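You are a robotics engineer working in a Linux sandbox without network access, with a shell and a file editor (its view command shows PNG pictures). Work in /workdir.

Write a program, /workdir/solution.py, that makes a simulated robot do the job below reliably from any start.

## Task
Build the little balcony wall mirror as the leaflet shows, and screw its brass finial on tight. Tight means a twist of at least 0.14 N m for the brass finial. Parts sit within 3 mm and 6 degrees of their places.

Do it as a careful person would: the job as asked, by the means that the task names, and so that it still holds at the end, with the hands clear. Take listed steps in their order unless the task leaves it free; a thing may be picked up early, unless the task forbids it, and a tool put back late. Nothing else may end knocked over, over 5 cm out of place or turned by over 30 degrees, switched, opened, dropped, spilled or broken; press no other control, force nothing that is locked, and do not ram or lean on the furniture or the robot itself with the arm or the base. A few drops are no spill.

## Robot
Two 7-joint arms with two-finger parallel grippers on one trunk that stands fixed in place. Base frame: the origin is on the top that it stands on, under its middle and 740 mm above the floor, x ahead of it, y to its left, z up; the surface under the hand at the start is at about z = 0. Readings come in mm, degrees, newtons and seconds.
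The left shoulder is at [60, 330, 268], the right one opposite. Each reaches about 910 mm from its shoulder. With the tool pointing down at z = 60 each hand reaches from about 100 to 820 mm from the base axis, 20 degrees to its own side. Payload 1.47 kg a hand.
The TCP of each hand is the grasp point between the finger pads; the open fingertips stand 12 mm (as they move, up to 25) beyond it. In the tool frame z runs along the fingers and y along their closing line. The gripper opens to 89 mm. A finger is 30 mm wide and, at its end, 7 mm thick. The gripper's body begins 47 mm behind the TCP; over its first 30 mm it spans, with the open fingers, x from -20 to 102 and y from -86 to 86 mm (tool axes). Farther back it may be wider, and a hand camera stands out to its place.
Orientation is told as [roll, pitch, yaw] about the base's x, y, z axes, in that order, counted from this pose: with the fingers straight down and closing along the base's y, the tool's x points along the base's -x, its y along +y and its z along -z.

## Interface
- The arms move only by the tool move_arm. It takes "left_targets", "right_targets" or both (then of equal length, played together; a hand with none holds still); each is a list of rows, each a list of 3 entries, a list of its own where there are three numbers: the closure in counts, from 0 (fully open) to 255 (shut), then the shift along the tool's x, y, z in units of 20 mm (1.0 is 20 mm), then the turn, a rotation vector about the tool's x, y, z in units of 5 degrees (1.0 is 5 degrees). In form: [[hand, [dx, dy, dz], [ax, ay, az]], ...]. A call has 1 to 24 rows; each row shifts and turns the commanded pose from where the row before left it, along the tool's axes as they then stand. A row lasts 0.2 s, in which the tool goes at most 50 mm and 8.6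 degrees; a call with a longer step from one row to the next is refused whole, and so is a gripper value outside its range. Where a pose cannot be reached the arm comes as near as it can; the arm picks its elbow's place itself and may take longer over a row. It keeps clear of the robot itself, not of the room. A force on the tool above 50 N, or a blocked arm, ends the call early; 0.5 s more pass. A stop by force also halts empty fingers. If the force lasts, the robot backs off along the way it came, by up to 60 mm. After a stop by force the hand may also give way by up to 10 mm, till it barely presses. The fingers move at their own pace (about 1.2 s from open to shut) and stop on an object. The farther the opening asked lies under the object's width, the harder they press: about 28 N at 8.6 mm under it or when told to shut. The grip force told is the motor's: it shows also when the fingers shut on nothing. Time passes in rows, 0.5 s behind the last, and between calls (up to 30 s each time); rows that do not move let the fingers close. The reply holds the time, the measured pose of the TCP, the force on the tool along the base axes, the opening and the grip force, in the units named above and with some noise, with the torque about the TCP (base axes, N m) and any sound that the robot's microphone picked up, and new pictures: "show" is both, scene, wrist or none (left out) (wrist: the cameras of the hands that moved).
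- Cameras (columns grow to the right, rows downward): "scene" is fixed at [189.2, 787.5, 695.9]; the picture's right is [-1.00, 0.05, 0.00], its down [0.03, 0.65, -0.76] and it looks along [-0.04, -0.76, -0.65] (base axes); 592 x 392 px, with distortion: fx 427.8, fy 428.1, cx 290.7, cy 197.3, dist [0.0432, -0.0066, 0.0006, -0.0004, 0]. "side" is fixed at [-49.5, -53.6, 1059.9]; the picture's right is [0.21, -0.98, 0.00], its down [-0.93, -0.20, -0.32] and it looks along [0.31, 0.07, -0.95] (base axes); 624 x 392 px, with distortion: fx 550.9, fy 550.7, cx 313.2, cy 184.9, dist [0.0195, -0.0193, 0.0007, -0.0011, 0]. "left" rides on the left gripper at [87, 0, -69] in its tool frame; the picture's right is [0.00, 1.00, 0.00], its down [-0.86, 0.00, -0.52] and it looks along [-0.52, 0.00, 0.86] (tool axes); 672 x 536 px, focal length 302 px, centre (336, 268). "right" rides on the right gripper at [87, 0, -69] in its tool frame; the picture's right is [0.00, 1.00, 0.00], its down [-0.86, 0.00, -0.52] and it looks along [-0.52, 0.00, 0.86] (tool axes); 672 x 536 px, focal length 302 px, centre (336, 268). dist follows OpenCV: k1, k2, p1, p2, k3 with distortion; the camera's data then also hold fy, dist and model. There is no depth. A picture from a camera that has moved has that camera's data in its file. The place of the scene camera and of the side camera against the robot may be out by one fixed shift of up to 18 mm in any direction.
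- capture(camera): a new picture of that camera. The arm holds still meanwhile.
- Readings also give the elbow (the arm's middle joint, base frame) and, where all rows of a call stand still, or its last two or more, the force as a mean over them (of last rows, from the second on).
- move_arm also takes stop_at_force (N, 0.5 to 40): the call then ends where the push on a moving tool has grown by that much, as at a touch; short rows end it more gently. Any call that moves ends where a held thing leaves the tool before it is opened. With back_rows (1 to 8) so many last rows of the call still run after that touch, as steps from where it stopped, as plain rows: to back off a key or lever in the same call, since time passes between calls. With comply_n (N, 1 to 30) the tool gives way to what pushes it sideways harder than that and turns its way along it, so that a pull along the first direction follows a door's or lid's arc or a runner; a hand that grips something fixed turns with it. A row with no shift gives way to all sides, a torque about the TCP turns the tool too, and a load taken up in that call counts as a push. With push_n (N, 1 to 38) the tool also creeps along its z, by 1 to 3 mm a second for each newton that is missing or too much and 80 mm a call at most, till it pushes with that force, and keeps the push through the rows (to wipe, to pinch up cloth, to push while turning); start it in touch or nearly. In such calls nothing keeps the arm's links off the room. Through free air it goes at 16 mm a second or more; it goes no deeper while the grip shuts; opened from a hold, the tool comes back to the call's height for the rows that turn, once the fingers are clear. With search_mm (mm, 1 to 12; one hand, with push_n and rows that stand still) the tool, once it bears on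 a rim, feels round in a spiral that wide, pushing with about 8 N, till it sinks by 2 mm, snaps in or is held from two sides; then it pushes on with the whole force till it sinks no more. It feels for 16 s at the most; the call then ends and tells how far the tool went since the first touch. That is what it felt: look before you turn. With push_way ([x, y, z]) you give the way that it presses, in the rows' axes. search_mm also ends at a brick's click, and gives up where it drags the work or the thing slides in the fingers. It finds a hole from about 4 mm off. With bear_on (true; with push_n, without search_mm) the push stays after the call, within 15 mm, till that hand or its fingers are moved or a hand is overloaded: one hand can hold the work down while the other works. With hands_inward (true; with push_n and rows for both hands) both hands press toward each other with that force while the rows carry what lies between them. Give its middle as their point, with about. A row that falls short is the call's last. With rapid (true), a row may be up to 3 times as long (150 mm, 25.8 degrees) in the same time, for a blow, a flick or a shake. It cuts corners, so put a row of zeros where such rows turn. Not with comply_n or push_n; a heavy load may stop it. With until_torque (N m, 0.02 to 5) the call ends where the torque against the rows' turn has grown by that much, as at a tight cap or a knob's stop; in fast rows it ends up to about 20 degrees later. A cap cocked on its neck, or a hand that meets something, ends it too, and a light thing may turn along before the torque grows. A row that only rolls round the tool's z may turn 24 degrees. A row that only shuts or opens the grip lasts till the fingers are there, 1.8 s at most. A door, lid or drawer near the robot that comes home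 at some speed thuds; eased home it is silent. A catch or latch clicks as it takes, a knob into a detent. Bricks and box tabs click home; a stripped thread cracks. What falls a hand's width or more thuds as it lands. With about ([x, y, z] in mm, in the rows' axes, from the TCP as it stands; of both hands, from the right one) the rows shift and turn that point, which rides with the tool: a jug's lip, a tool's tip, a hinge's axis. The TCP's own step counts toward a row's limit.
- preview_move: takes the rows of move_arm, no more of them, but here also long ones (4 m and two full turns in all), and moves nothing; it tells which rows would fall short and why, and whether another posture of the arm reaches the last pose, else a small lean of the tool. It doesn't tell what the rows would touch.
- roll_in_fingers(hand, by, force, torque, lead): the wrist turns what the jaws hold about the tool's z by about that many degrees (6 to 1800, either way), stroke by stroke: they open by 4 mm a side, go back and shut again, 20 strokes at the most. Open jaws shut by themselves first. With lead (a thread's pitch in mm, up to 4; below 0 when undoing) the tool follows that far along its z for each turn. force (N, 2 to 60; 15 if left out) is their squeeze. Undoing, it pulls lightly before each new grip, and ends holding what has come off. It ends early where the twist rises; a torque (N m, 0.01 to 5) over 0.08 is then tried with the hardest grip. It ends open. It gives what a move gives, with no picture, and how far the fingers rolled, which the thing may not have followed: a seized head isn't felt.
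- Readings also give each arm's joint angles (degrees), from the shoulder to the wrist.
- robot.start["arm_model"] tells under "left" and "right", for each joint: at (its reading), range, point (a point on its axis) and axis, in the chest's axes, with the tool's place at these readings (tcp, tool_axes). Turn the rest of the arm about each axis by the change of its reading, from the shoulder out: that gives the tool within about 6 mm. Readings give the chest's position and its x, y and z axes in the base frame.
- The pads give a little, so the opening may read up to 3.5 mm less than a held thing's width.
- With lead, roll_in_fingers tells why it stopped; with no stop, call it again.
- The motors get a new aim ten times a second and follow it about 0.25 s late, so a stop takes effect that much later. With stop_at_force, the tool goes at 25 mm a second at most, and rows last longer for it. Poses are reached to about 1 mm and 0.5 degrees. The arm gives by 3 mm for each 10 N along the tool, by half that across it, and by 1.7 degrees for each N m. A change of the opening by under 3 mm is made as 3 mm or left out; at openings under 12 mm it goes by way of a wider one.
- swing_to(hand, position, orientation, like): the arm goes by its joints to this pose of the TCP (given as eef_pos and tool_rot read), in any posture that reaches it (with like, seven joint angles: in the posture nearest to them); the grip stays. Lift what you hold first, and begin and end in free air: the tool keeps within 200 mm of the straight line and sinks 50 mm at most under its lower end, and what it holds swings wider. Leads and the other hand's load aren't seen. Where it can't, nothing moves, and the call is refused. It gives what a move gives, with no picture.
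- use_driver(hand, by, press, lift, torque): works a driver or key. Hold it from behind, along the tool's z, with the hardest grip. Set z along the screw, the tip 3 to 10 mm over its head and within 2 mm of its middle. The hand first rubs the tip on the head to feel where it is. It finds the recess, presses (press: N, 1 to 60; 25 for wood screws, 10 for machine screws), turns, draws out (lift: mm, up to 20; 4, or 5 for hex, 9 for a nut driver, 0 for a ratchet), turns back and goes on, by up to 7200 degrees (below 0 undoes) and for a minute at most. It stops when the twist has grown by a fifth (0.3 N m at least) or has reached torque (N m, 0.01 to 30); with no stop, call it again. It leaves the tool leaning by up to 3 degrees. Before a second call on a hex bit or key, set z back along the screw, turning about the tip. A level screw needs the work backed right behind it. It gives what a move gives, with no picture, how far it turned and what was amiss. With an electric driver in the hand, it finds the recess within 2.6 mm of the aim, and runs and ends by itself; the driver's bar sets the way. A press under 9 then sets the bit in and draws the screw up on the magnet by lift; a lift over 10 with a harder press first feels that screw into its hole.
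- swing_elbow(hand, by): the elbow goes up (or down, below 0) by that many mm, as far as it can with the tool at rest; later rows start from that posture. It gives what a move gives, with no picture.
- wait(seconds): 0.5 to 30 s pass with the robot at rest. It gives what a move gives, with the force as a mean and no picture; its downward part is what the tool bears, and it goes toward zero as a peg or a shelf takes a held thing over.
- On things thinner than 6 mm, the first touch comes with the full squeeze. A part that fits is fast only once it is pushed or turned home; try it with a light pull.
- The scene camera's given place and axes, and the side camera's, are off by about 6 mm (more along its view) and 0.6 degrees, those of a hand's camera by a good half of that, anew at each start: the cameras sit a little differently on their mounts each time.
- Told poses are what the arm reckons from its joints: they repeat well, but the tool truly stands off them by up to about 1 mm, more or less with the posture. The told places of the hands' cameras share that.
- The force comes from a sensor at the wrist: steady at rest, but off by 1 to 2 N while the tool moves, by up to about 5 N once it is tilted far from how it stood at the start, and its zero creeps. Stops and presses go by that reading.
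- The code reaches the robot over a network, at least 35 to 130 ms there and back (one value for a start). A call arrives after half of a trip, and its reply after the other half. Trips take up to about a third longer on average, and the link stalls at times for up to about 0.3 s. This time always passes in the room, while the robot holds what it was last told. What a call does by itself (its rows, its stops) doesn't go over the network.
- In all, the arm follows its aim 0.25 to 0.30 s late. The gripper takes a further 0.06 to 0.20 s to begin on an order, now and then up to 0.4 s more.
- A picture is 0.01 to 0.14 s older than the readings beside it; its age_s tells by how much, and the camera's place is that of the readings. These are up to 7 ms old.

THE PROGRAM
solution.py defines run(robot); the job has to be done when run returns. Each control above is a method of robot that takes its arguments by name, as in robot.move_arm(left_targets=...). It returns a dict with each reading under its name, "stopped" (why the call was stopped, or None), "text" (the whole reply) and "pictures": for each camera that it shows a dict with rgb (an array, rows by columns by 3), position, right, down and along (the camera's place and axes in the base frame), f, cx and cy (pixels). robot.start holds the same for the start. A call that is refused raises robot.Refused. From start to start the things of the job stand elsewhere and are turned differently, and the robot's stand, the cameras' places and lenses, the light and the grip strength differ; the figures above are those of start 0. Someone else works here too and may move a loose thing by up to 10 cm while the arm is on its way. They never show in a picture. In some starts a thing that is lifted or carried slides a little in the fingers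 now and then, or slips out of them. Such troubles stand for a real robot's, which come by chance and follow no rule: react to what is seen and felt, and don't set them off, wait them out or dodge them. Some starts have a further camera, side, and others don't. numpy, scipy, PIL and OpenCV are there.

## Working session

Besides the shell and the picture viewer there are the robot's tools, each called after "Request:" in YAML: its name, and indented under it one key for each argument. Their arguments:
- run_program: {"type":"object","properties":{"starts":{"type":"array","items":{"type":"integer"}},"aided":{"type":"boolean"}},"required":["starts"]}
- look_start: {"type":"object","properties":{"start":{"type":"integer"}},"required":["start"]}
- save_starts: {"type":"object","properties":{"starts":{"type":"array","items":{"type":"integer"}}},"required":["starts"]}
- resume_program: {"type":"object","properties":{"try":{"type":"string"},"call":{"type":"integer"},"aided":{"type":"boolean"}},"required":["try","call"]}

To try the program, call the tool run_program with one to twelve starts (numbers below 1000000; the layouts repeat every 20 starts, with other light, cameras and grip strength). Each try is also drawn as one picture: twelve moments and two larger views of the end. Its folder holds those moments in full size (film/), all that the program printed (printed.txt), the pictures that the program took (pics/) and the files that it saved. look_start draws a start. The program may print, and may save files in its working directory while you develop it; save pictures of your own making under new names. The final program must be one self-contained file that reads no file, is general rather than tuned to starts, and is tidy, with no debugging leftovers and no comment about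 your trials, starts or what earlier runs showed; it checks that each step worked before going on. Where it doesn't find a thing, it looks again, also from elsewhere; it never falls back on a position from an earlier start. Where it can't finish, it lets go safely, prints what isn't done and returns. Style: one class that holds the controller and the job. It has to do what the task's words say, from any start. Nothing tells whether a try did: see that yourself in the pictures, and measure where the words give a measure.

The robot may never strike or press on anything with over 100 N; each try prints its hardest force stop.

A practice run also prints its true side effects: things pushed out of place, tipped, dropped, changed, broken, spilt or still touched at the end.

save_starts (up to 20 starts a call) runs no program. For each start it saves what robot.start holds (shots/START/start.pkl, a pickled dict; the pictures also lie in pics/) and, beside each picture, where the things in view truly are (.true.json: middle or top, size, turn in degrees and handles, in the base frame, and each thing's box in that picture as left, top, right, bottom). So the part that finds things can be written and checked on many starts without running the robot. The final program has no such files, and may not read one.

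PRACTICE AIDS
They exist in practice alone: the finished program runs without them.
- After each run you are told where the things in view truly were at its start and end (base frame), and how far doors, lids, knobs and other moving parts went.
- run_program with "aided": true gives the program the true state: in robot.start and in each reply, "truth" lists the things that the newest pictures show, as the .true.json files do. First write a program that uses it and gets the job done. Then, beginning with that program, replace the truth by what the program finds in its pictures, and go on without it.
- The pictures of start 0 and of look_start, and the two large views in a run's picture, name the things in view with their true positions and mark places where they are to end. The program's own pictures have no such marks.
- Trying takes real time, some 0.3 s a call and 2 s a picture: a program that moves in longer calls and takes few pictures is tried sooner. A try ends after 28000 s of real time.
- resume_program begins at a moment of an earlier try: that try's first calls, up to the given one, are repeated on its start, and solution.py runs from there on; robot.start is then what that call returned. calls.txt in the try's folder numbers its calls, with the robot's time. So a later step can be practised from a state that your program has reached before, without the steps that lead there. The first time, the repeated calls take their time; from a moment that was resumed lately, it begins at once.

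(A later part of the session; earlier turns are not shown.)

```bash
cd /workdir; cat src/30_vision.py src/35_arms.py
```

```text
# ---------------------------------------------------------------- pictures

def ramp(value, low, high):
    return np.clip((value - low) / (high - low), 0, 1)


def hues(rgb):
    """Red over green, green over blue, and brightness, as logarithms."""
    logs = np.log(np.maximum(rgb, 0) + 6)
    return logs[..., 0] - logs[..., 1], logs[..., 1] - logs[..., 2], logs[..., 1]


def colour_gains(rgb):
    """Gains that take the colour cast out of a picture which shows mostly the wooden top."""
    warm, deep, light = hues(cv2.blur(rgb, (5, 5))[:480:4, ::4].astype(float))
    wood = (light > 4.1) & (np.abs(warm - 0.3) < 0.25) & (np.abs(deep - 0.38) < 0.33)
    if wood.mean() < 0.1:
        return np.ones(3)
    wood &= warm + deep > np.median((warm + deep)[wood])
    return np.exp([0.17 - np.median(warm[wood]), 0, np.median(deep[wood]) - 0.25])


def likeness(rgb):
    """How much each pixel is like each of the colours, from 0 to 1, along a new last axis."""
    warm, deep, light = hues(rgb)
    return np.stack([
        ramp(-warm - deep, 0.25, 0.55),
        ramp(warm, 0.27, 0.47) * ramp(-deep, -0.05, 0.1),
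        ramp(warm, 0.5, 0.75) * ramp(0.3 - np.abs(deep - 0.15), -0.1, 0.05),
        ramp(deep, 0.55, 0.85) * ramp(-warm, -0.75, -0.55),
        ramp(deep, 0.4, 0.62) * ramp(-warm, -0.9, -0.7),
        ramp(-np.abs(warm + deep), -0.29, -0.17) * ramp(light, 3.8, 4.2),
    ], -1)


def project(view, points):
    local = carry(inverse(view.camera), points)
    return local[:, :2] / np.maximum(local[:, 2:], 1.0) * view.focal + view.centre


def ground(view, pixel, height):
    """The point at that height which the pixel shows."""
    ray = (pixel - view.centre) / view.focal @ view.camera[:3, :2].T + view.camera[:3, 2]
    return view.camera[:3, 3] + ray * (height - view.camera[2, 3]) / np.minimum(ray[..., 2:], -0.05)


def contour(model, eye):
    """The edge points that face the eye, their outward normals across the line of sight, colours, kinds."""
    points, along, normals = model.edges[:, 0:3], model.edges[:, 3:6], model.edges[:, 6:9]
    sight = eye - points
    sight /= norm(sight, axis=1, keepdims=True)
    across = np.cross(along, sight)
    facing = ((normals * sight).sum(1) > 0.1) & (norm(across, axis=1) > 0.2)
    rows = [np.c_[points, across, model.edges[:, 9:]][facing]]
    radius, height, radial, axial, colour = model.flanks.T
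    cosine = (radius - axial * (eye[2] - height) / radial) / max(norm(eye[:2]), 1e-6)
    for side in (-1, 1):
        angle = np.arctan2(eye[1], eye[0]) + side * np.arccos(np.clip(cosine, -1, 1))
        out = np.c_[np.cos(angle), np.sin(angle)]
        rows.append(np.c_[out * radius[:, None], height, out * radial[:, None], axial, colour,
                          np.full_like(colour, PLAIN)][np.abs(cosine) < 1])
    rows = np.vstack(rows)
    return rows[~hidden(eye, rows[:, :3], model.solids, -0.3)]


def in_sight(view, points, blockers, margin):
    free = np.ones(len(points), bool)
    for place, solids in blockers:
        back = inverse(place)
        free &= ~hidden(carry(back, view.camera[:3, 3]), carry(back, points), solids, margin)
    return free


def visible_contour(view, model, pose, blockers):
    """The contour in the base frame, without what lies outside the picture or behind the blockers."""
    members, parts = [(pose, model)] + [(pose @ seat, rider) for seat, rider in model.riders], []
    for place, member in members:
        rows = contour(member, carry(inverse(place), view.camera[:3, 3]))
        rows[:, :3], rows[:, 3:6] = carry(place, rows[:, :3]), rows[:, 3:6] @ place[:3, :3].T
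        others = [(other, body.solids) for other, body in members if other is not place]
        parts.append(rows[in_sight(view, rows[:, :3], others, 0.3)])
    rows = np.vstack(parts)
    pixels = project(view, rows[:, :3])
    keep = ((pixels > 3) & (pixels < np.array(view.image.shape[1::-1]) - (4, 38))).all(1)
    keep &= in_sight(view, rows[:, :3], blockers, 1.0)
    return rows[keep], keep.mean() if len(keep) else 0.0


def find_edges(view, pixels, normals, colours, kinds, reach):
    """Along each normal: the offset, in its lengths, of the likeliest edge, and how clear it is (0 to 1)."""
    width = int(np.clip(round(reach * 0.8), 5, 8))
    steps = np.arange(-2 * reach - width - 1, 2 * reach + width + 1.1) / 2
    lines = 0
    for aside in (-0.8, 0.8):
        spots = (pixels[:, None] + steps[None, :, None] * normals[:, None]
                 + aside * (normals[:, ::-1] * (-1, 1))[:, None]).astype(np.float32)
        lines = lines + cv2.remap(view.image, spots[..., 0], spots[..., 1], cv2.INTER_CUBIC,
                                  borderMode=cv2.BORDER_REPLICATE) / 2
    every = np.arange(len(pixels))
    inner = np.arange(width + 1, len(steps) - width - 1)
    slope = np.pad(norm(lines[:, 2:] - lines[:, :-2], axis=2), ((0, 0), (1, 1)))

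    def sides(values):
        return (sum(values[:, inner - k] for k in range(2, width + 1)) / (width - 1),
                sum(values[:, inner + k] for k in range(2, width + 1)) / (width - 1))

    own, beyond = sides(likeness(lines)[every, :, colours.astype(int)])
    light, light_beyond = sides(lines.mean(2) + 15)
    sharp = ramp(slope[:, inner] / (light + light_beyond), 0.01, 0.06)
    score = np.where(kinds[:, None] == HOLLOW, ramp(1 - light_beyond / light, 0.02, 0.3) * (0.3 + 0.7 * own),
                     np.maximum(own - beyond, 0.55 * own)) * sharp
    score *= (slope[:, inner] >= slope[:, inner - 1]) & (slope[:, inner] > slope[:, inner + 1])
    strength = slope[:, inner] / (slope[:, inner].max(1, keepdims=True) + 1e-6)
    best = (score * (0.1 + 0.9 * strength) * np.exp(-0.5 * (steps[inner] / (0.8 * reach)) ** 2)).argmax(1)
    before, peak, after = (slope[every, inner[best] + k] for k in (-1, 0, 1))
    fine = np.clip(0.25 * (before - after) / np.minimum(before - 2 * peak + after, -1e-6), -0.25, 0.25)
    return steps[inner[best]] + fine, score[every, best]


def fit(view, model, guess, pivot, spread, blockers=(), reaches=(8, 5, 3, 2, 2)):
    """Draws the model onto the picture's edges.

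    The pose may differ from the guess by about the spread: three shifts and three turns, in the pivot's frame.
    Blur and glare swell or shrink a whole outline a little, which is fitted along.
    The result tells the pose, the share of its contour in sight, the share and number of points that match,
    and how well each point at an end does.
    """
    change, local, firmness = np.zeros(7), inverse(pivot) @ guess, 1 / np.square((*spread, 0.3))
    to_camera = inverse(view.camera) @ pivot
    result = nothing = Record(pose=guess, seen=0.0, match=0.0, hits=0.0, ends=np.zeros(0), change=change)
    for reach in reaches:
        pose = pivot @ twist(change) @ local
        rows, seen = visible_contour(view, model, pose, blockers)
        if len(rows) < 12:
            return nothing
        pixels = project(view, rows[:, :3])
        normals = (rows[:, 3:6] @ view.camera[:3, :3])[:, :2]
        normals /= norm(normals, axis=1, keepdims=True)
        stride = np.maximum(1, view.focal / 1.7 / carry(inverse(view.camera), rows[:, :3])[:, 2])
        offsets, scores = find_edges(view, pixels, normals * stride[:, None], rows[:, 6], rows[:, 7], reach)
        planes = np.c_[normals, -(((pixels - view.centre) * normals).sum(1) + offsets * stride) / view.focal]
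        fixed = carry(local @ inverse(pose), rows[:, :3])
        for _ in range(4):
            points = carry(twist(change), fixed)
            in_camera = carry(to_camera, points)
            scale = view.focal / in_camera[:, 2] / stride
            misses = (planes * in_camera).sum(1) * scale + change[6] / stride
            pushes = planes @ to_camera[:3, :3] * scale[:, None]
            slopes = np.c_[pushes, np.radians(np.cross(points - change[:3], pushes)), 1 / stride]
            weights = ramp(scores, 0.1, 0.5) / (1 + (misses / (0.2 * reach)) ** 2) / (0.3 * reach) ** 2
            change = change - np.linalg.solve(slopes.T @ (slopes * weights[:, None]) + np.diag(firmness),
                                              slopes.T @ (weights * misses) + firmness * change)
        good = ramp(scores, 0.1, 0.3) * ramp(-np.abs(misses), -1.2, -0.6)
        pose = pivot @ twist(change) @ local
        spin = untwist(inverse(guess) @ pose)[5] if model.period == 0 else 0
        result = Record(pose=pose @ frame(yaw=-spin), seen=seen, match=good.mean(), hits=good.sum(),
                        ends=good[rows[:, 7] == END], change=change)
    return result


def silhouette(view, obstacles):
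    """Which pixels the solids cover."""
    mask = np.zeros(view.image.shape[:2], np.uint8)
    for pose, solids in obstacles:
        for box in solids:
            points = carry(pose, surface([box], max(box.high - box.low) / 4))
            points = points[carry(inverse(view.camera), points)[:, 2] > 25]
            if len(points):
                cv2.fillConvexPoly(mask, cv2.convexHull(project(view, points).round().astype(np.int32)), 1)
    return cv2.dilate(mask, np.ones((5, 5))) > 0


def evidence_of(view, kind, model, covered):
    """For each pixel, from -1 to 1, how much it speaks for the kind; 0 where that cannot be told."""
    colours = likeness(view.image)
    share = colours[..., [model.colour] + [rider.colour for _, rider in model.riders if rider.colour != WHITE]].max(2)
    if kind == "dome":
        light = hues(view.image)[2]
        share = share * ramp(light - cv2.GaussianBlur(light, (0, 0), 18), -0.2, 0.2)
    elif model.colour == WHITE:
        share = colours.max(2)
    elif kind in ("sill", "canopy"):
        width = int(70 * view.focal / max(view.camera[2, 3], 150)) | 1
        share = cv2.morphologyEx(cv2.medianBlur(np.float32(share), 5), cv2.MORPH_CLOSE, np.ones((width, width)))
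    evidence = np.where(covered, 0, 2 * share - 1).astype(np.float32)
    evidence[-36:] = 0
    return evidence


def best_cover(view, model, rests, evidence, seed, slack):
    """Lays the model's outline over the evidence near the seed; gives the best contrast (up to 1) and pose."""
    outlines = []
    for rest in rests:
        middle = carry(rest, model.middle)
        corners = project(view, carry(shifted(rest, ground(view, seed, middle[2]) - middle), model.hull))
        outlines.append(cv2.convexHull((corners - seed).astype(np.float32))[:, 0])
    span = min(max(np.abs(corners).max() for corners in outlines), 500)
    zoom = min(1.0, 36 / span)
    half, play = int(span * zoom) + 6, int(slack * span * zoom) + 2
    warp = np.c_[np.eye(2) * zoom, half + play - seed * zoom]
    patch = cv2.warpAffine(cv2.blur(evidence, (int(1 / zoom) | 1,) * 2), warp, (2 * (half + play) + 1,) * 2)
    best = (-1.0, None, None)
    for rest, corners in zip(rests, outlines):
        stencil = np.zeros((2 * half + 1,) * 2, np.uint8)
        cv2.fillConvexPoly(stencil, ((corners * zoom + half) * 16).round().astype(np.int32), 1, cv2.LINE_8, 4)
        ring = cv2.dilate(stencil, np.ones((7, 7))) - stencil
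        weights = np.float32(stencil / max(stencil.sum(), 1) - ring / max(ring.sum(), 1)) / 2
        _, score, _, place = cv2.minMaxLoc(cv2.matchTemplate(patch, weights, cv2.TM_CCORR))
        if score > best[0]:
            best = (score, rest, seed + (np.array(place) - play) / zoom)
    score, rest, pixel = best
    middle = carry(rest, model.middle)
    return score, shifted(rest, ground(view, pixel, middle[2]) - middle), pixel


def sightings(view, kind, model, postures, covered, blockers):
    """The places where the picture seems to show a thing of this kind, the likeliest first."""
    evidence = evidence_of(view, kind, model, covered)
    size = np.sort(np.ptp(model.hull, axis=0))[1:] * view.focal / max(view.camera[2, 3], 100)
    width = int(size[0] * 0.6) | 1
    density = cv2.blur(np.maximum(evidence, 0), (width, width))
    density *= in_workspace(ground(view, np.indices(density.shape[::-1]).T, carry(postures[0], model.middle)[2]))
    found = []
    for _ in range(8):
        _, peak, _, seed = cv2.minMaxLoc(density)
        if peak < 0.1:
            break
        cv2.circle(density, seed, int(size[0] * 0.7), 0, -1)
        seed = np.array(seed, float)
        for posture in postures:
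            turns = [0] if model.period == 0 and tilt_of(posture) < 1 else range(0, 360, 10)
            score, pose, pixel = best_cover(view, model, [frame(yaw=a) @ posture for a in turns], evidence, seed, 0.8)
            for turns in (range(-15, 16, 3), range(-3, 4)) if score > 0.2 else ():
                score, pose, pixel = best_cover(view, model, [frame(yaw=a) @ pose for a in turns], evidence, pixel, 0.2)
            if score < 0.3 or not in_workspace(pose[:3, 3]):
                continue
            taken = cv2.convexHull(project(view, carry(pose, model.hull)).astype(np.int32))
            cv2.polylines(cv2.fillConvexPoly(density, taken, 0), [taken], True, 0, width)
            middle = frame(carry(pose, model.middle))
            for half_turn in (0, 180) if model.period and kind not in TRAYS + ("leaflet",) else (0,):
                guess = middle @ frame(yaw=half_turn) @ inverse(middle) @ pose
                result = fit(view, model, guess, middle, (8, 8, 3, 1, 1, 5), blockers, (6, 4, 3, 2, 2))
                result.score = score
                found.append(result)
    return sorted(found, key=lambda result: -result.score - result.match)


def in_workspace(points):
    return (points[..., 0] > -40) & (points[..., 0] < 660) & (np.abs(points[..., 1]) < 720)


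def table_end(view):
    """How far to the right the picture shows the wooden top without a break; the wall stands behind that."""
    rows = np.arange(-600, -800, -10)
    points = np.array([(x, y, 0) for y in rows for x in range(160, 441, 20)], float)
    pixels = project(view, points).astype(int)
    inside = pixels.clip(0, np.array(view.image.shape[1::-1]) - (1, 37))
    warm, deep, _ = hues(cv2.blur(view.image, (3, 3))[inside[:, 1], inside[:, 0]])
    wood = (inside == pixels).all(1) & (np.abs(warm + deep - 0.43) < 0.13)
    return rows[0] - 10 * int(np.cumprod(wood.reshape(len(rows), -1).sum(1) > 3).sum())


def detail(view, kind, pose):
    """How many pixels across the thing shows."""
    size = np.ptp(SHAPES[kind].hull, axis=0).prod() ** (1 / 3)
    return size * view.focal / norm(carry(pose, SHAPES[kind].middle) - view.camera[:3, 3])


def overlap(one, other):
    """Whether two resting things claim the same ground."""
    prints = []
    for thing in (one, other):
        corners = carry(thing.pose, SHAPES[thing.kind].hull)[:, :2]
        corners = corners[:, None] + 4 * np.array([(1, 0), (0, 1), (-1, 0), (0, -1)])
        prints.append(cv2.convexHull(np.float32(corners).reshape(-1, 2)))
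    return cv2.intersectConvexConvex(*prints)[0] > 0.25 * min(map(cv2.contourArea, prints))


def distinct(things):
    """The things, less each that is just another fit of a more trusted one."""
    kept = []
    for thing in sorted(things, key=lambda thing: -thing.trust):
        twins = (other.pose @ turn for other in kept if other.kind == thing.kind for turn in likenesses(thing.kind))
        if all(max(np.divide(apart(thing.pose, twin), (4, 12))) > 1 for twin in twins):
            kept.append(thing)
    return kept


def best_company(candidates, wanted):
    """The set of things with the most merit that do not overlap and has no more of a kind than wanted."""
    options = []
    for kind, count in wanted.items():
        own = sorted((thing for thing in candidates if thing.kind == kind), key=lambda thing: -thing.merit)[:8]
        options.append([group for size in range(count + 1) for group in itertools.combinations(own, size)])
    companies = sorted((sum(groups, ()) for groups in itertools.product(*options)),
                       key=lambda company: -sum(thing.merit + 0.01 for thing in company))
    return next(company for company in companies
                if not any(overlap(*pair) for pair in itertools.combinations(company, 2)))


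# ---------------------------------------------------------------- arms

SIDES = {"left": 1, "right": -1}
OTHER = {"left": "right", "right": "left"}


def arm_chain(start, hand):
    """The arm's joints and tool at the start, in the base frame."""
    model, chest = start["arm_model"][hand], pose_of(start["chest position"], start["chest axes"])
    tool = pose_of(model["tcp"], model["tool_axes"])
    axes = np.array(model["axis"]) @ chest[:3, :3].T
    return Record(at=np.array(model["at"]), limits=np.array(model["range"]), points=carry(chest, model["point"]),
                  axes=axes / norm(axes, axis=1, keepdims=True), tool=chest @ tool, side=SIDES[hand])


def arm_at(arm, angles):
    """The tool's pose, and each joint's point and axis."""
    turn, shift, points, axes = np.eye(3), np.zeros(3), [], []
    for point, axis, angle in zip(arm.points, arm.axes, np.radians(angles - arm.at)):
        points.append(turn @ point + shift)
        axes.append(turn @ axis)
        turn = turn @ cv2.Rodrigues(axis * angle)[0]
        shift = points[-1] - turn @ point
    pose = np.eye(4)
    pose[:3, :3], pose[:3, 3] = turn, shift
    return pose @ arm.tool, np.array(points), np.array(axes)


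def joints_for(arm, pose, near=None):
    """Joint angles that reach the pose well inside their ranges, or None: elbow up, unless near others."""
    if near is not None:
        return solve_joints(arm, pose, near, 0)
    way = bearing(carry(pose, (0, 0, -200)) - arm.points[0])
    roll = 180 - arm.side * (way - bearing(pose[:3, 1]) + 90)
    for swing in (0, -1, 1):
        seed = [-arm.side * way + 45 * swing, -17, -30 * swing, 120, 50 * swing, 75, wrapped(roll - 60 * swing)]
        angles = solve_joints(arm, pose, seed, 20)
        if angles is not None and arm_at(arm, angles)[1][3, 2] > 330:
            return angles
    return None


def descent(arm, pose, height):
    """The joint angles at the pose after coming down to it from that height, or None."""
    angles = joints_for(arm, shifted(pose, UP * height))
    for share in (0.5, 0.0):
        angles = None if angles is None else joints_for(arm, shifted(pose, UP * height * share), angles)
    return angles


def roll_left(arm, pose):
    """How far the last joint alone can turn the tool on clockwise from this pose."""
    angles, way = joints_for(arm, pose), np.sign(arm.axes[6] @ arm.tool[:3, 2])
    return 0.0 if angles is None else ((arm.limits[6] - angles[6]) * way).max()


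def solve_joints(arm, pose, seed, relaxing):
    """For the first so many steps the spare freedom straightens the arm and draws it from its limits."""
    low, high = (arm.limits + (5, -5)).T
    angles = np.array(seed, float)
    for step in range(40):
        tool, points, axes = arm_at(arm, angles)
        miss = np.r_[(pose[:3, 3] - tool[:3, 3]) / 300, cv2.Rodrigues(pose[:3, :3] @ tool[:3, :3].T)[0].ravel()]
        if step >= relaxing and norm(miss) < 1e-3:
            return angles
        slopes = np.vstack([np.cross(axes, tool[:3, 3] - points).T / 300, axes.T])
        ease = (np.clip(angles, low + 15, high - 15) - angles - angles * (0, 0, 0.1, 0, 0.1, 0, 0)) * (step < relaxing)
        free = np.ones(7)
        for _ in range(2):
            solver = (slopes * free).T @ inverse(slopes * free @ slopes.T + 1e-3 * np.eye(6))
            change = np.degrees(solver @ miss) + ease * free - solver @ slopes @ (ease * free)
            free = 1.0 * ((angles > low) | (change > 0)) * ((angles < high) | (change < 0))
            if free.all():
                break
        angles = np.clip(angles + change * 25 / max(25, np.abs(change).max()), low, high)
    return None


def limbs(arm, angles):
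    """Upper arm and forearm as obstacles."""
    points = arm_at(arm, angles)[1]
    obstacles = []
    for a, b in (points[[1, 3]], points[[3, 5]]):
        slope = np.degrees(np.arccos((b - a)[2] / norm(b - a)))
        obstacles.append((frame(a, 0, slope, bearing(b - a)), [rod(65, (-50, norm(b - a) + 50))]))
    return obstacles


@functools.lru_cache(maxsize=None)
def hand_cloud(gap):
    """Points all over the hand, each with the room that it wants: fingers may pass closer than the rest."""
    near, rest = gripper_solids(gap)
    fingers, body = surface(near[1:], 5.0), surface(near[:1] + rest, 12.0)
    return np.vstack([fingers, body]), np.r_[np.zeros(len(fingers)), np.full(len(body), 3.0)]


def clearance(points, margins, obstacles, enough=40.0):
    """The least room between the points, less their margins, and the obstacles: pairs of pose and solids."""
    least, widest, columns = enough, np.max(margins), np.ascontiguousarray(points.T)
    for pose, solids in obstacles:
        local = (pose[:3, :3].T @ (columns - pose[:3, 3:])).T
        low, high = local.min(0), local.max(0)
        for box in solids:
            if np.maximum(box.low - high, low - box.high).max() < least + widest:
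                least = min(least, (distance(local, box) - margins).min())
    return least
```

```bash
cd /workdir; cat src/38_plan.py src/40_core.py
```

```text
# ---------------------------------------------------------------- grasps and steps

# A part may slide in the fingers, so this is the cost of each mm by which they take it less deep than they might.
SHALLOW = 3


def grasp(width, contact, heading, lean, bite, aside=0.0, cost=0.0, roll=0.0):
    """The tool's pose in a part's frame. The fingertips pass the contact point by the bite."""
    tool = frame(contact, roll, lean, heading) @ FINGERS_DOWN @ frame((-aside, 0, bite - fingertip(width)))
    return Record(tool=tool, width=width, cost=cost + abs(lean) / 15)


# The widths of a railing between the fingers.
BY_FACES, BY_EDGES = 6, 38


def railing_grasps(places, headings):
    return [grasp(BY_FACES, (x, 0, 30), heading, lean, 9, cost=abs(x) / 25)
            for x in places for heading in headings for lean in (0, -10, 10, -15, 15, -20, 20, -25, 25, -35, 35)]


def edge_grasps(place):
    """For a railing that lies flat: near one end, with the camera outward, so as to leave room for the other hand."""
    return [grasp(BY_EDGES, (end * place, 0, 19), 90 + 90 * end, 0, 1.8, roll=roll)
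            for end in (-1, 1) for roll in (-90, 90)]


def round_grasps(width, height, bites, leans):
    """Leaning fingers take the part near their lower corner."""
    return [grasp(width, (0, 0, height), 0, lean, bite, -np.sign(lean) * aside, SHALLOW * (bites[0] - bite) + aside / 5)
            for lean in leans for bite in bites for aside in ((0, 5, 10) if lean else (0,))]


GRASPS = {
    "short railing": railing_grasps((0, -10, -16, -19, -22, -25), (0, 180)),
    "long railing": railing_grasps((0, -20, 20, -32, 32, -43, 43), (0,)),
    "pillar": [grasp(17, (0, 0, 104), 0, lean, 16 if abs(lean) < 30 else 7) for lean in range(-30, 91, 10)],
    "canopy": [grasp(54, (0, 0, 16), heading, 0, 4.5, cost=cost)
               for heading, cost in ((90, 0), (270, 1), (0, 3), (180, 3))],
    "dome": round_grasps(50, 8, (5, 3.5), range(-30, 41, 10)) + [grasp(50, (0, 0, 8), 0, 0, -2, cost=20)],
    "finial": round_grasps(20, 7, (5,), (0,)),
}

# On its stud the finial is held higher, so that the fingertips do not rub on the dome.
FINIAL_GRIP = grasp(20, (0, 0, 7), 0, 0, 3)

# Grasps that serve only to bring a part to a better place. The finial is taken across at any angle, or by its ends.
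SPARE_GRASPS = {
    **GRASPS,
    "short railing": GRASPS["short railing"] + edge_grasps(25)
    + [grasp(BY_FACES, (-20 * end, 0, 22), heading, end * lean * (1 - heading / 90), 9)
       for end in (-1, 1) for heading in (0, 180) for lean in (45, 60)],
    "long railing": GRASPS["long railing"] + edge_grasps(35),
    "finial": [grasp(20, (0, 0, 7), 0, lean, bite, aside, SHALLOW * (7.5 - bite))
               for lean in range(-135, 136, 15) for aside in (0, -10, 10) for bite in (7.5, 5.5, 3.5)]
    + [grasp(32, (0, 0, 16), 0, 0, bite, aside, 8 + SHALLOW * (7.5 - bite), roll)
       for aside in (0, -10, 10) for roll in (-90, 90) for bite in (7.5, 4.5)],
}

# The angles by which a part may have swung between the pads.
SWINGS = range(-90, 91, 10)

# The most that the hand can lean near the table.
STEEPEST = 62

# Let go with less than this tilt, a part comes to stand on the table.
STANDS = {"short railing": 45, "long railing": 30, "pillar": 2, "canopy": 3, "dome": 15, "finial": 31}

# What it costs to put a part down lying, and to let it topple.
LYING, TOPPLING = 10, 25

# The lead of the finial's thread, the twist in N m from which it counts as tight, and the longest turn in one grip.
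PITCH, TIGHT, STROKE = 1.0, 0.14, 220

# In the leaflet's order: the part, its seat in the sill's frame, and how far above the seat it first meets it.
STEPS = [Record(kind=kind, seat=seat, entry=entry, hand=hand) for kind, seat, entry, hand in (
    ("short railing", frame((-66, -16, 11), yaw=90), 7, "left"),
    ("short railing", frame((66, -16, 11), yaw=90), 7, "left"),
    ("long railing", frame((0, -40, 11)), 38, "left"),
    ("pillar", frame((-46, -18, 9)), 9, "left"),
    ("pillar", frame((46, -18, 9)), 9, "left"),
    ("canopy", frame((0, 0, 118)), 58, "right"),
    ("dome", frame((0, 0, 140)), 36, "right"),
    ("finial", frame((0, 0, 167.3)), 8.3, "right"),
)]

# A railing enters corner first: its slope, and how far short of the slot's end that corner is aimed.
WEDGES = {"short railing": (3.5, 1.5), "long railing": (1.6, 0.7)}


def is_tight(finial):
    """The twist reads too low at rest, so the turn made since it first read as tight counts toward the margin."""
    return finial.twist + finial.beyond / 1500 >= TIGHT + 0.07


def wedge(kind, hold):
    """The tool's move that tips a held part about the corner which is to enter first, and the way to that corner."""
    end = np.sign(inverse(hold)[0, 3]) if SHAPES[kind].period == 180 else -1
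    corner = hold @ frame((end * SHAPES[kind].hull[:, 0].max(), 0, 0))
    return corner @ frame(pitch=end * WEDGES.get(kind, (0, 0))[0]) @ inverse(corner), end


def best_of(options, count=None):
    """The first so many options, sorted by cost."""
    return sorted(itertools.islice(options, count), key=lambda option: option.cost)


def cheapest_first(options, work_out, slack):
    """Yields what the options work out to, which costs more than they do, in order of cost give or take the slack."""
    ready = []
    for option in best_of(options):
        while ready and ready[0].cost < option.cost + slack:
            yield ready.pop(0)
        ready = best_of(ready + work_out(option))
    yield from ready


# Where to try beside a rim, nearest first. The camera judges best across its view, so most hops go along it.
HOPS = sorted(((0.45 * i + 0.225 * (j % 2), 0.4 * j, 0) for i in range(-5, 6) for j in range(-3, 4)),
              key=lambda hop: np.hypot(hop[0], 1.6 * hop[1]))[1:50]

# Where the right hand looks from, as place, heading and lean; the left hand takes the mirror images.
LOOKOUTS = [((260, -220, 400), 0, 0), ((360, -200, 370), 180, 10), ((190, -230, 300), 135, 25),
            ((340, -450, 370), 180, 10), ((380, 0, 400), 180, 10), ((300, -400, 380), 90, 10),
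            ((330, -100, 380), -90, 10), ((200, 0, 420), -30, 0)]


def lookout(hand, number):
    (x, y, z), heading, lean = LOOKOUTS[number]
    return tool_pose((x, -SIDES[hand] * y, z), -SIDES[hand] * heading, lean)


def viewpoint(target, reach, heading, lean):
    """The tool's pose that shows the target from that far, just in front of the fingers."""
    tool = tool_pose((0, 0, 0), heading, lean)
    return shifted(tool, target - carry(tool, np.add((87, 0, -69), np.multiply(reach, (-0.39, 0, 0.92)))))


# ---------------------------------------------------------------- the job

TABLE, BACK_WALL = solid(1500, 1500, (-100, 0)), solid((690, 900), 1500, (0, 900))
UNSEEN = [solid((120, 700), 900, (0, 180)), solid((470, 700), 900, (0, 270))]
TRUNK = [rod(50, (0, 75)), solid((-68, 78), 33, (75, 120)), solid((-60, 25), 25, (0, 900))]
COLUMN = [rod(64, (0, 25)), rod(52, (0, 200)), rod(72, (200, 345))]

# Each hand keeps this far from the other arm's shoulder; its TCP and its load keep farther off by so much.
BERTH = [rod(122, (205, 330)), rod(100, (170, 365))]
TCP_BERTH, LOAD_BERTH = 52, 28

# Shares of a contour that match the picture: enough to confirm a thing that is known to be there,
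# to believe in a thing, and to stop looking for a better one.
GLIMPSED, TRUSTED, SURE = 0.3, 0.5, 0.7
FOUND = 1.05

# From how many pixels across a picture may overrule an earlier one.
CLOSE = {"canopy": 65, "long railing": 32, "short railing": 25, "pillar": 32, "dome": 32, "finial": 25}


class MirrorBuilder:
    """Moves both arms, keeps track of the things on the table and builds the mirror."""

    def __init__(self, robot):
        self.robot = robot
        self.readings = dict(robot.start)
        self.arms = {hand: arm_chain(robot.start, hand) for hand in SIDES}
        self.mounts = {hand: None for hand in SIDES}
        self.closures = {hand: 0 for hand in SIDES}
        self.casts = {hand: [] for hand in SIDES}
        self.out_of_reach = {hand: [] for hand in SIDES}
        self.aim = None
        self.table_end = int(min(-600, carry(self.tool("right"), hand_cloud(89)[0])[:, 1].min() - 30))
        self.things = []
        self.memory = []
        self.upset = {"finial"}
        self.steps_done = 0

    # ------------------------------------------------------------ readings and plain moves

    def call(self, control, **arguments):
        reply = getattr(self.robot, control)(**arguments)
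        self.readings.update(reply)
        return reply

    def tool(self, hand):
        return frame(self.readings[hand + "_eef_pos"], *self.readings[hand + "_tool_rot"]) @ FINGERS_DOWN

    def angles(self, hand):
        return np.array(self.readings[hand + "_joint angles"], float)

    def gap(self, hand):
        return min(max(self.readings[hand + "_finger_gap"], 0.0), 89.0)

    def row(self, hand, start, goal):
        step = untwist(inverse(start) @ goal)
        return [self.closures[hand], (step[:3] / 20).tolist(), (step[3:] / 5).tolist()]

    def rows(self, hand, goal, step, turn=8.0):
        start = self.tool(hand)
        length, angle = apart(start, goal)
        count = int(max(length / step, angle / turn) + 1)
        poses = [between(start, goal, i / count) for i in range(count + 1)]
        return [self.row(hand, a, b) for a, b in zip(poses, poses[1:])]

    def play(self, hand, rows, **options):
        """Tells whether all rows ran."""
        for first in range(0, len(rows), 24):
            reply = self.call("move_arm", **{hand + "_targets": rows[first:first + 24]}, **options)
            if "out of reach" in reply["text"]:
                raise self.dead_end(hand, "falls short")
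            if reply["stopped"]:
                return False
        return True

    def move(self, hand, goal, step=25.0, **options):
        """Goes straight to the goal. After a push the arm's own aim may be off, so it gets a second go."""
        for _ in range(2):
            if self.play(hand, self.rows(hand, goal, step), **options) and apart(self.tool(hand), goal)[0] < 3:
                return
            if self.readings["stopped"]:
                break
        raise self.dead_end(hand, "is stopped on its way")

    def dead_end(self, hand, what):
        """The setback of not getting there; the pose that the hand was bound for is not tried again."""
        self.out_of_reach[hand].append((self.aim, 8))
        return RuntimeError(f"the {hand} hand {what}")

    def barred(self, hand, tool):
        return any(max(apart(tool, pose)) < radius for pose, radius in self.out_of_reach[hand])

    def set_gap(self, hand, gap):
        self.closures[hand] = int(np.clip(round(255 * (1 - gap / 88.9)), 0, 255))
        self.play(hand, [[self.closures[hand], [0, 0, 0], [0, 0, 0]]])

    # ------------------------------------------------------------ room to move

    def load(self, hand):
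        return next((thing for thing in self.things if thing.carrier == hand), None)

    def stand(self):
        return [(np.eye(4), TRUNK)] + [(frame(arm.points[0] * (1, 1, 0)), COLUMN) for arm in self.arms.values()]

    def robot_parts(self, hand):
        """The stand and the other arm."""
        other = OTHER[hand]
        gripper = self.tool(other), sum(gripper_solids(self.gap(other)), [])
        return self.stand() + [gripper] + limbs(self.arms[other], self.angles(other))

    def solids_of(self, things):
        return [(self.place_of(thing), SHAPES[thing.kind].solids) for thing in things]

    def berth(self, hand):
        return [(frame(self.arms[OTHER[hand]].points[0] * (1, 1, 0)), BERTH)]

    def room(self, margin=0.0):
        """The table and the walls, and until the leaflet is found all the space that things may take up."""
        solids = [TABLE, BACK_WALL, solid(1500, (-1500, self.table_end), (0, 900))]
        return [(frame((-margin, margin, 0)), solids if self.loose("leaflet") else solids + UNSEEN)]

    def scenery(self, without=None):
        return self.solids_of(thing for thing in self.things if thing is not without and thing.carrier not in SIDES)

    def obstacles(self, hand, without=None):
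        """What is in the hand's way once the other arm is parked."""
        return self.room(25) + self.scenery(without) + self.berth(hand) + self.stand()

    def arm_room(self, hand, angles):
        """How far forearm and wrist keep from the room and the things in it."""
        points = arm_at(self.arms[hand], angles)[1]
        return clearance(np.linspace(points[3], points[5], 12), 60.0, self.room() + self.scenery())

    def place_of(self, thing):
        """A thing's pose is kept in the frame of its carrier: a hand, the sill or none."""
        if thing.carrier in SIDES:
            return self.tool(thing.carrier) @ thing.pose
        return self.sill.pose @ thing.pose if thing.carrier else thing.pose

    def loose(self, kind):
        return [thing for thing in self.things if thing.kind == kind and thing.carrier is None]

    @property
    def sill(self):
        return self.loose("sill")[0]

    def free(self, hand, tools, room, robot_room=3.0, walls=True):
        """Whether the hand and its load have that room from the scenery, and from the robot, at all these poses."""
        points, margins = hand_cloud(round(self.gap(hand)))
        load = self.load(hand)
        held = carry(load.pose, SHAPES[load.kind].points) if load else np.zeros((0, 3))
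        body = np.vstack([points, held]), np.pad(margins, (0, len(held)))
        tips = np.vstack([(0, 0, 0), held]), np.r_[TCP_BERTH, np.full(len(held), LOAD_BERTH)]
        demands = ((*tips, self.berth(hand), robot_room), (*body, self.scenery() + walls * self.room(), room),
                   (*body, self.berth(hand) + self.robot_parts(hand), robot_room))
        return all(clearance(carry(tool, cloud), extra, obstacles, least + 1) > least
                   for first in (2, 0, 1, 3) for tool in tools[first::4] for cloud, extra, obstacles, least in demands)

    def gate(self, hand, pose, angles, height, ahead):
        """The pose raised to that height and moved ahead (below 0: toward the shoulder), if the line to it is free."""
        arm = self.arms[hand]
        way = 0 if ahead > 0 else bearing(pose[:3, 3] - arm.points[0])
        gate = shifted(pose, carry(frame(yaw=way), (ahead, 0, max(0, height - pose[2, 3]))))
        joints = joints_for(arm, gate, angles)
        if joints is not None and joints_for(arm, pose, joints) is not None:
            if self.free(hand, line(pose, gate)[1:], 10 if ahead else -20, -3, walls=False):
                return Record(pose=gate, joints=joints)
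        return None

    def route(self, hand, goal, lowest):
        """The lowest height at which the arm can swing over all that is in the way, and the swing's two ends."""
        start = self.tool(hand)
        leave = functools.lru_cache(None)(functools.partial(self.gate, hand, start, self.angles(hand)))
        arrive = functools.lru_cache(None)(functools.partial(self.gate, hand, goal, None))
        heights, aheads = range(max(lowest, int(min(start[2, 3], goal[2, 3]))), 600, 25), (0, 60, 130, -80, -180)
        ways = sorted(itertools.product(heights, aheads, aheads), key=lambda way: np.abs(way) @ (1, 3, 3))
        for height, out, back in ways:
            first, last = leave(height, out), arrive(height, back)
            if first and last:
                sweep = np.linspace(first.joints, last.joints, int(np.abs(last.joints - first.joints).max() / 4) + 8)
                if self.free(hand, [arm_at(self.arms[hand], angles)[0] for angles in sweep], 20):
                    rooms = [self.arm_room(hand, angles) for angles in sweep]
                    if min(rooms) > min(rooms[0], rooms[-1], 15) - 5:
                        return height, first, last
        raise self.dead_end(hand, "finds no free way")

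    def travel(self, hand, aim, offset=(0, 0, 0)):
        """Goes to the aim, or that far off it: straight if that is near; else rises, swings across and comes down."""
        self.aim, goal = aim, shifted(aim, offset)
        length, angle = apart(self.tool(hand), goal)
        if length < 150 and angle < 35 and joints_for(self.arms[hand], goal, self.angles(hand)) is not None:
            if self.free(hand, line(self.tool(hand), goal), 10):
                return self.move(hand, goal)
        height = -50
        for _ in range(4):
            height, first, last = self.route(hand, goal, height + 50)
            if apart(self.tool(hand), first.pose)[0] > 2:
                self.move(hand, first.pose)
            if self.swing(hand, self.angles(hand), last.joints, last.pose):
                return self.move(hand, goal) if apart(last.pose, goal)[0] > 2 else None
        raise self.dead_end(hand, "is refused every way")

    def swing(self, hand, first, last, goal, splits=2):
        """Goes by the joints, and tells whether it got there.

        The robot would leave a wide arc for a way of its own, so that is gone in halves, as is a refused swing.
        """
        middle = (first + last) / 2
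        start, *arc, end = (arm_at(self.arms[hand], angles)[0] for angles in np.linspace(first, last, 9))
        chord = np.linspace(start[:3, 3], end[:3, 3], 50)
        if all(norm(chord - pose[:3, 3], axis=1).min() < 120 and pose[2, 3] > chord[:, 2].min() - 30 for pose in arc):
            turn = Rotation.from_matrix((goal @ FINGERS_DOWN)[:3, :3]).as_euler("xyz", degrees=True)
            try:
                if self.call("swing_to", hand=hand, position=goal[:3, 3].tolist(), orientation=turn.tolist(),
                             like=last.tolist())["stopped"]:
                    raise self.dead_end(hand, "is stopped on its way")
                return True
            except self.robot.Refused:
                splits -= 1
        return (splits >= 0 and self.swing(hand, first, middle, arc[3], splits)
                and self.swing(hand, middle, last, goal, splits))

    def park(self, hand):
        goal = tool_pose((400, max(SIDES[hand] * 560, self.table_end + 140), 480), 180)
        if apart(self.tool(hand), goal)[0] > 10:
            self.travel(hand, goal)
```

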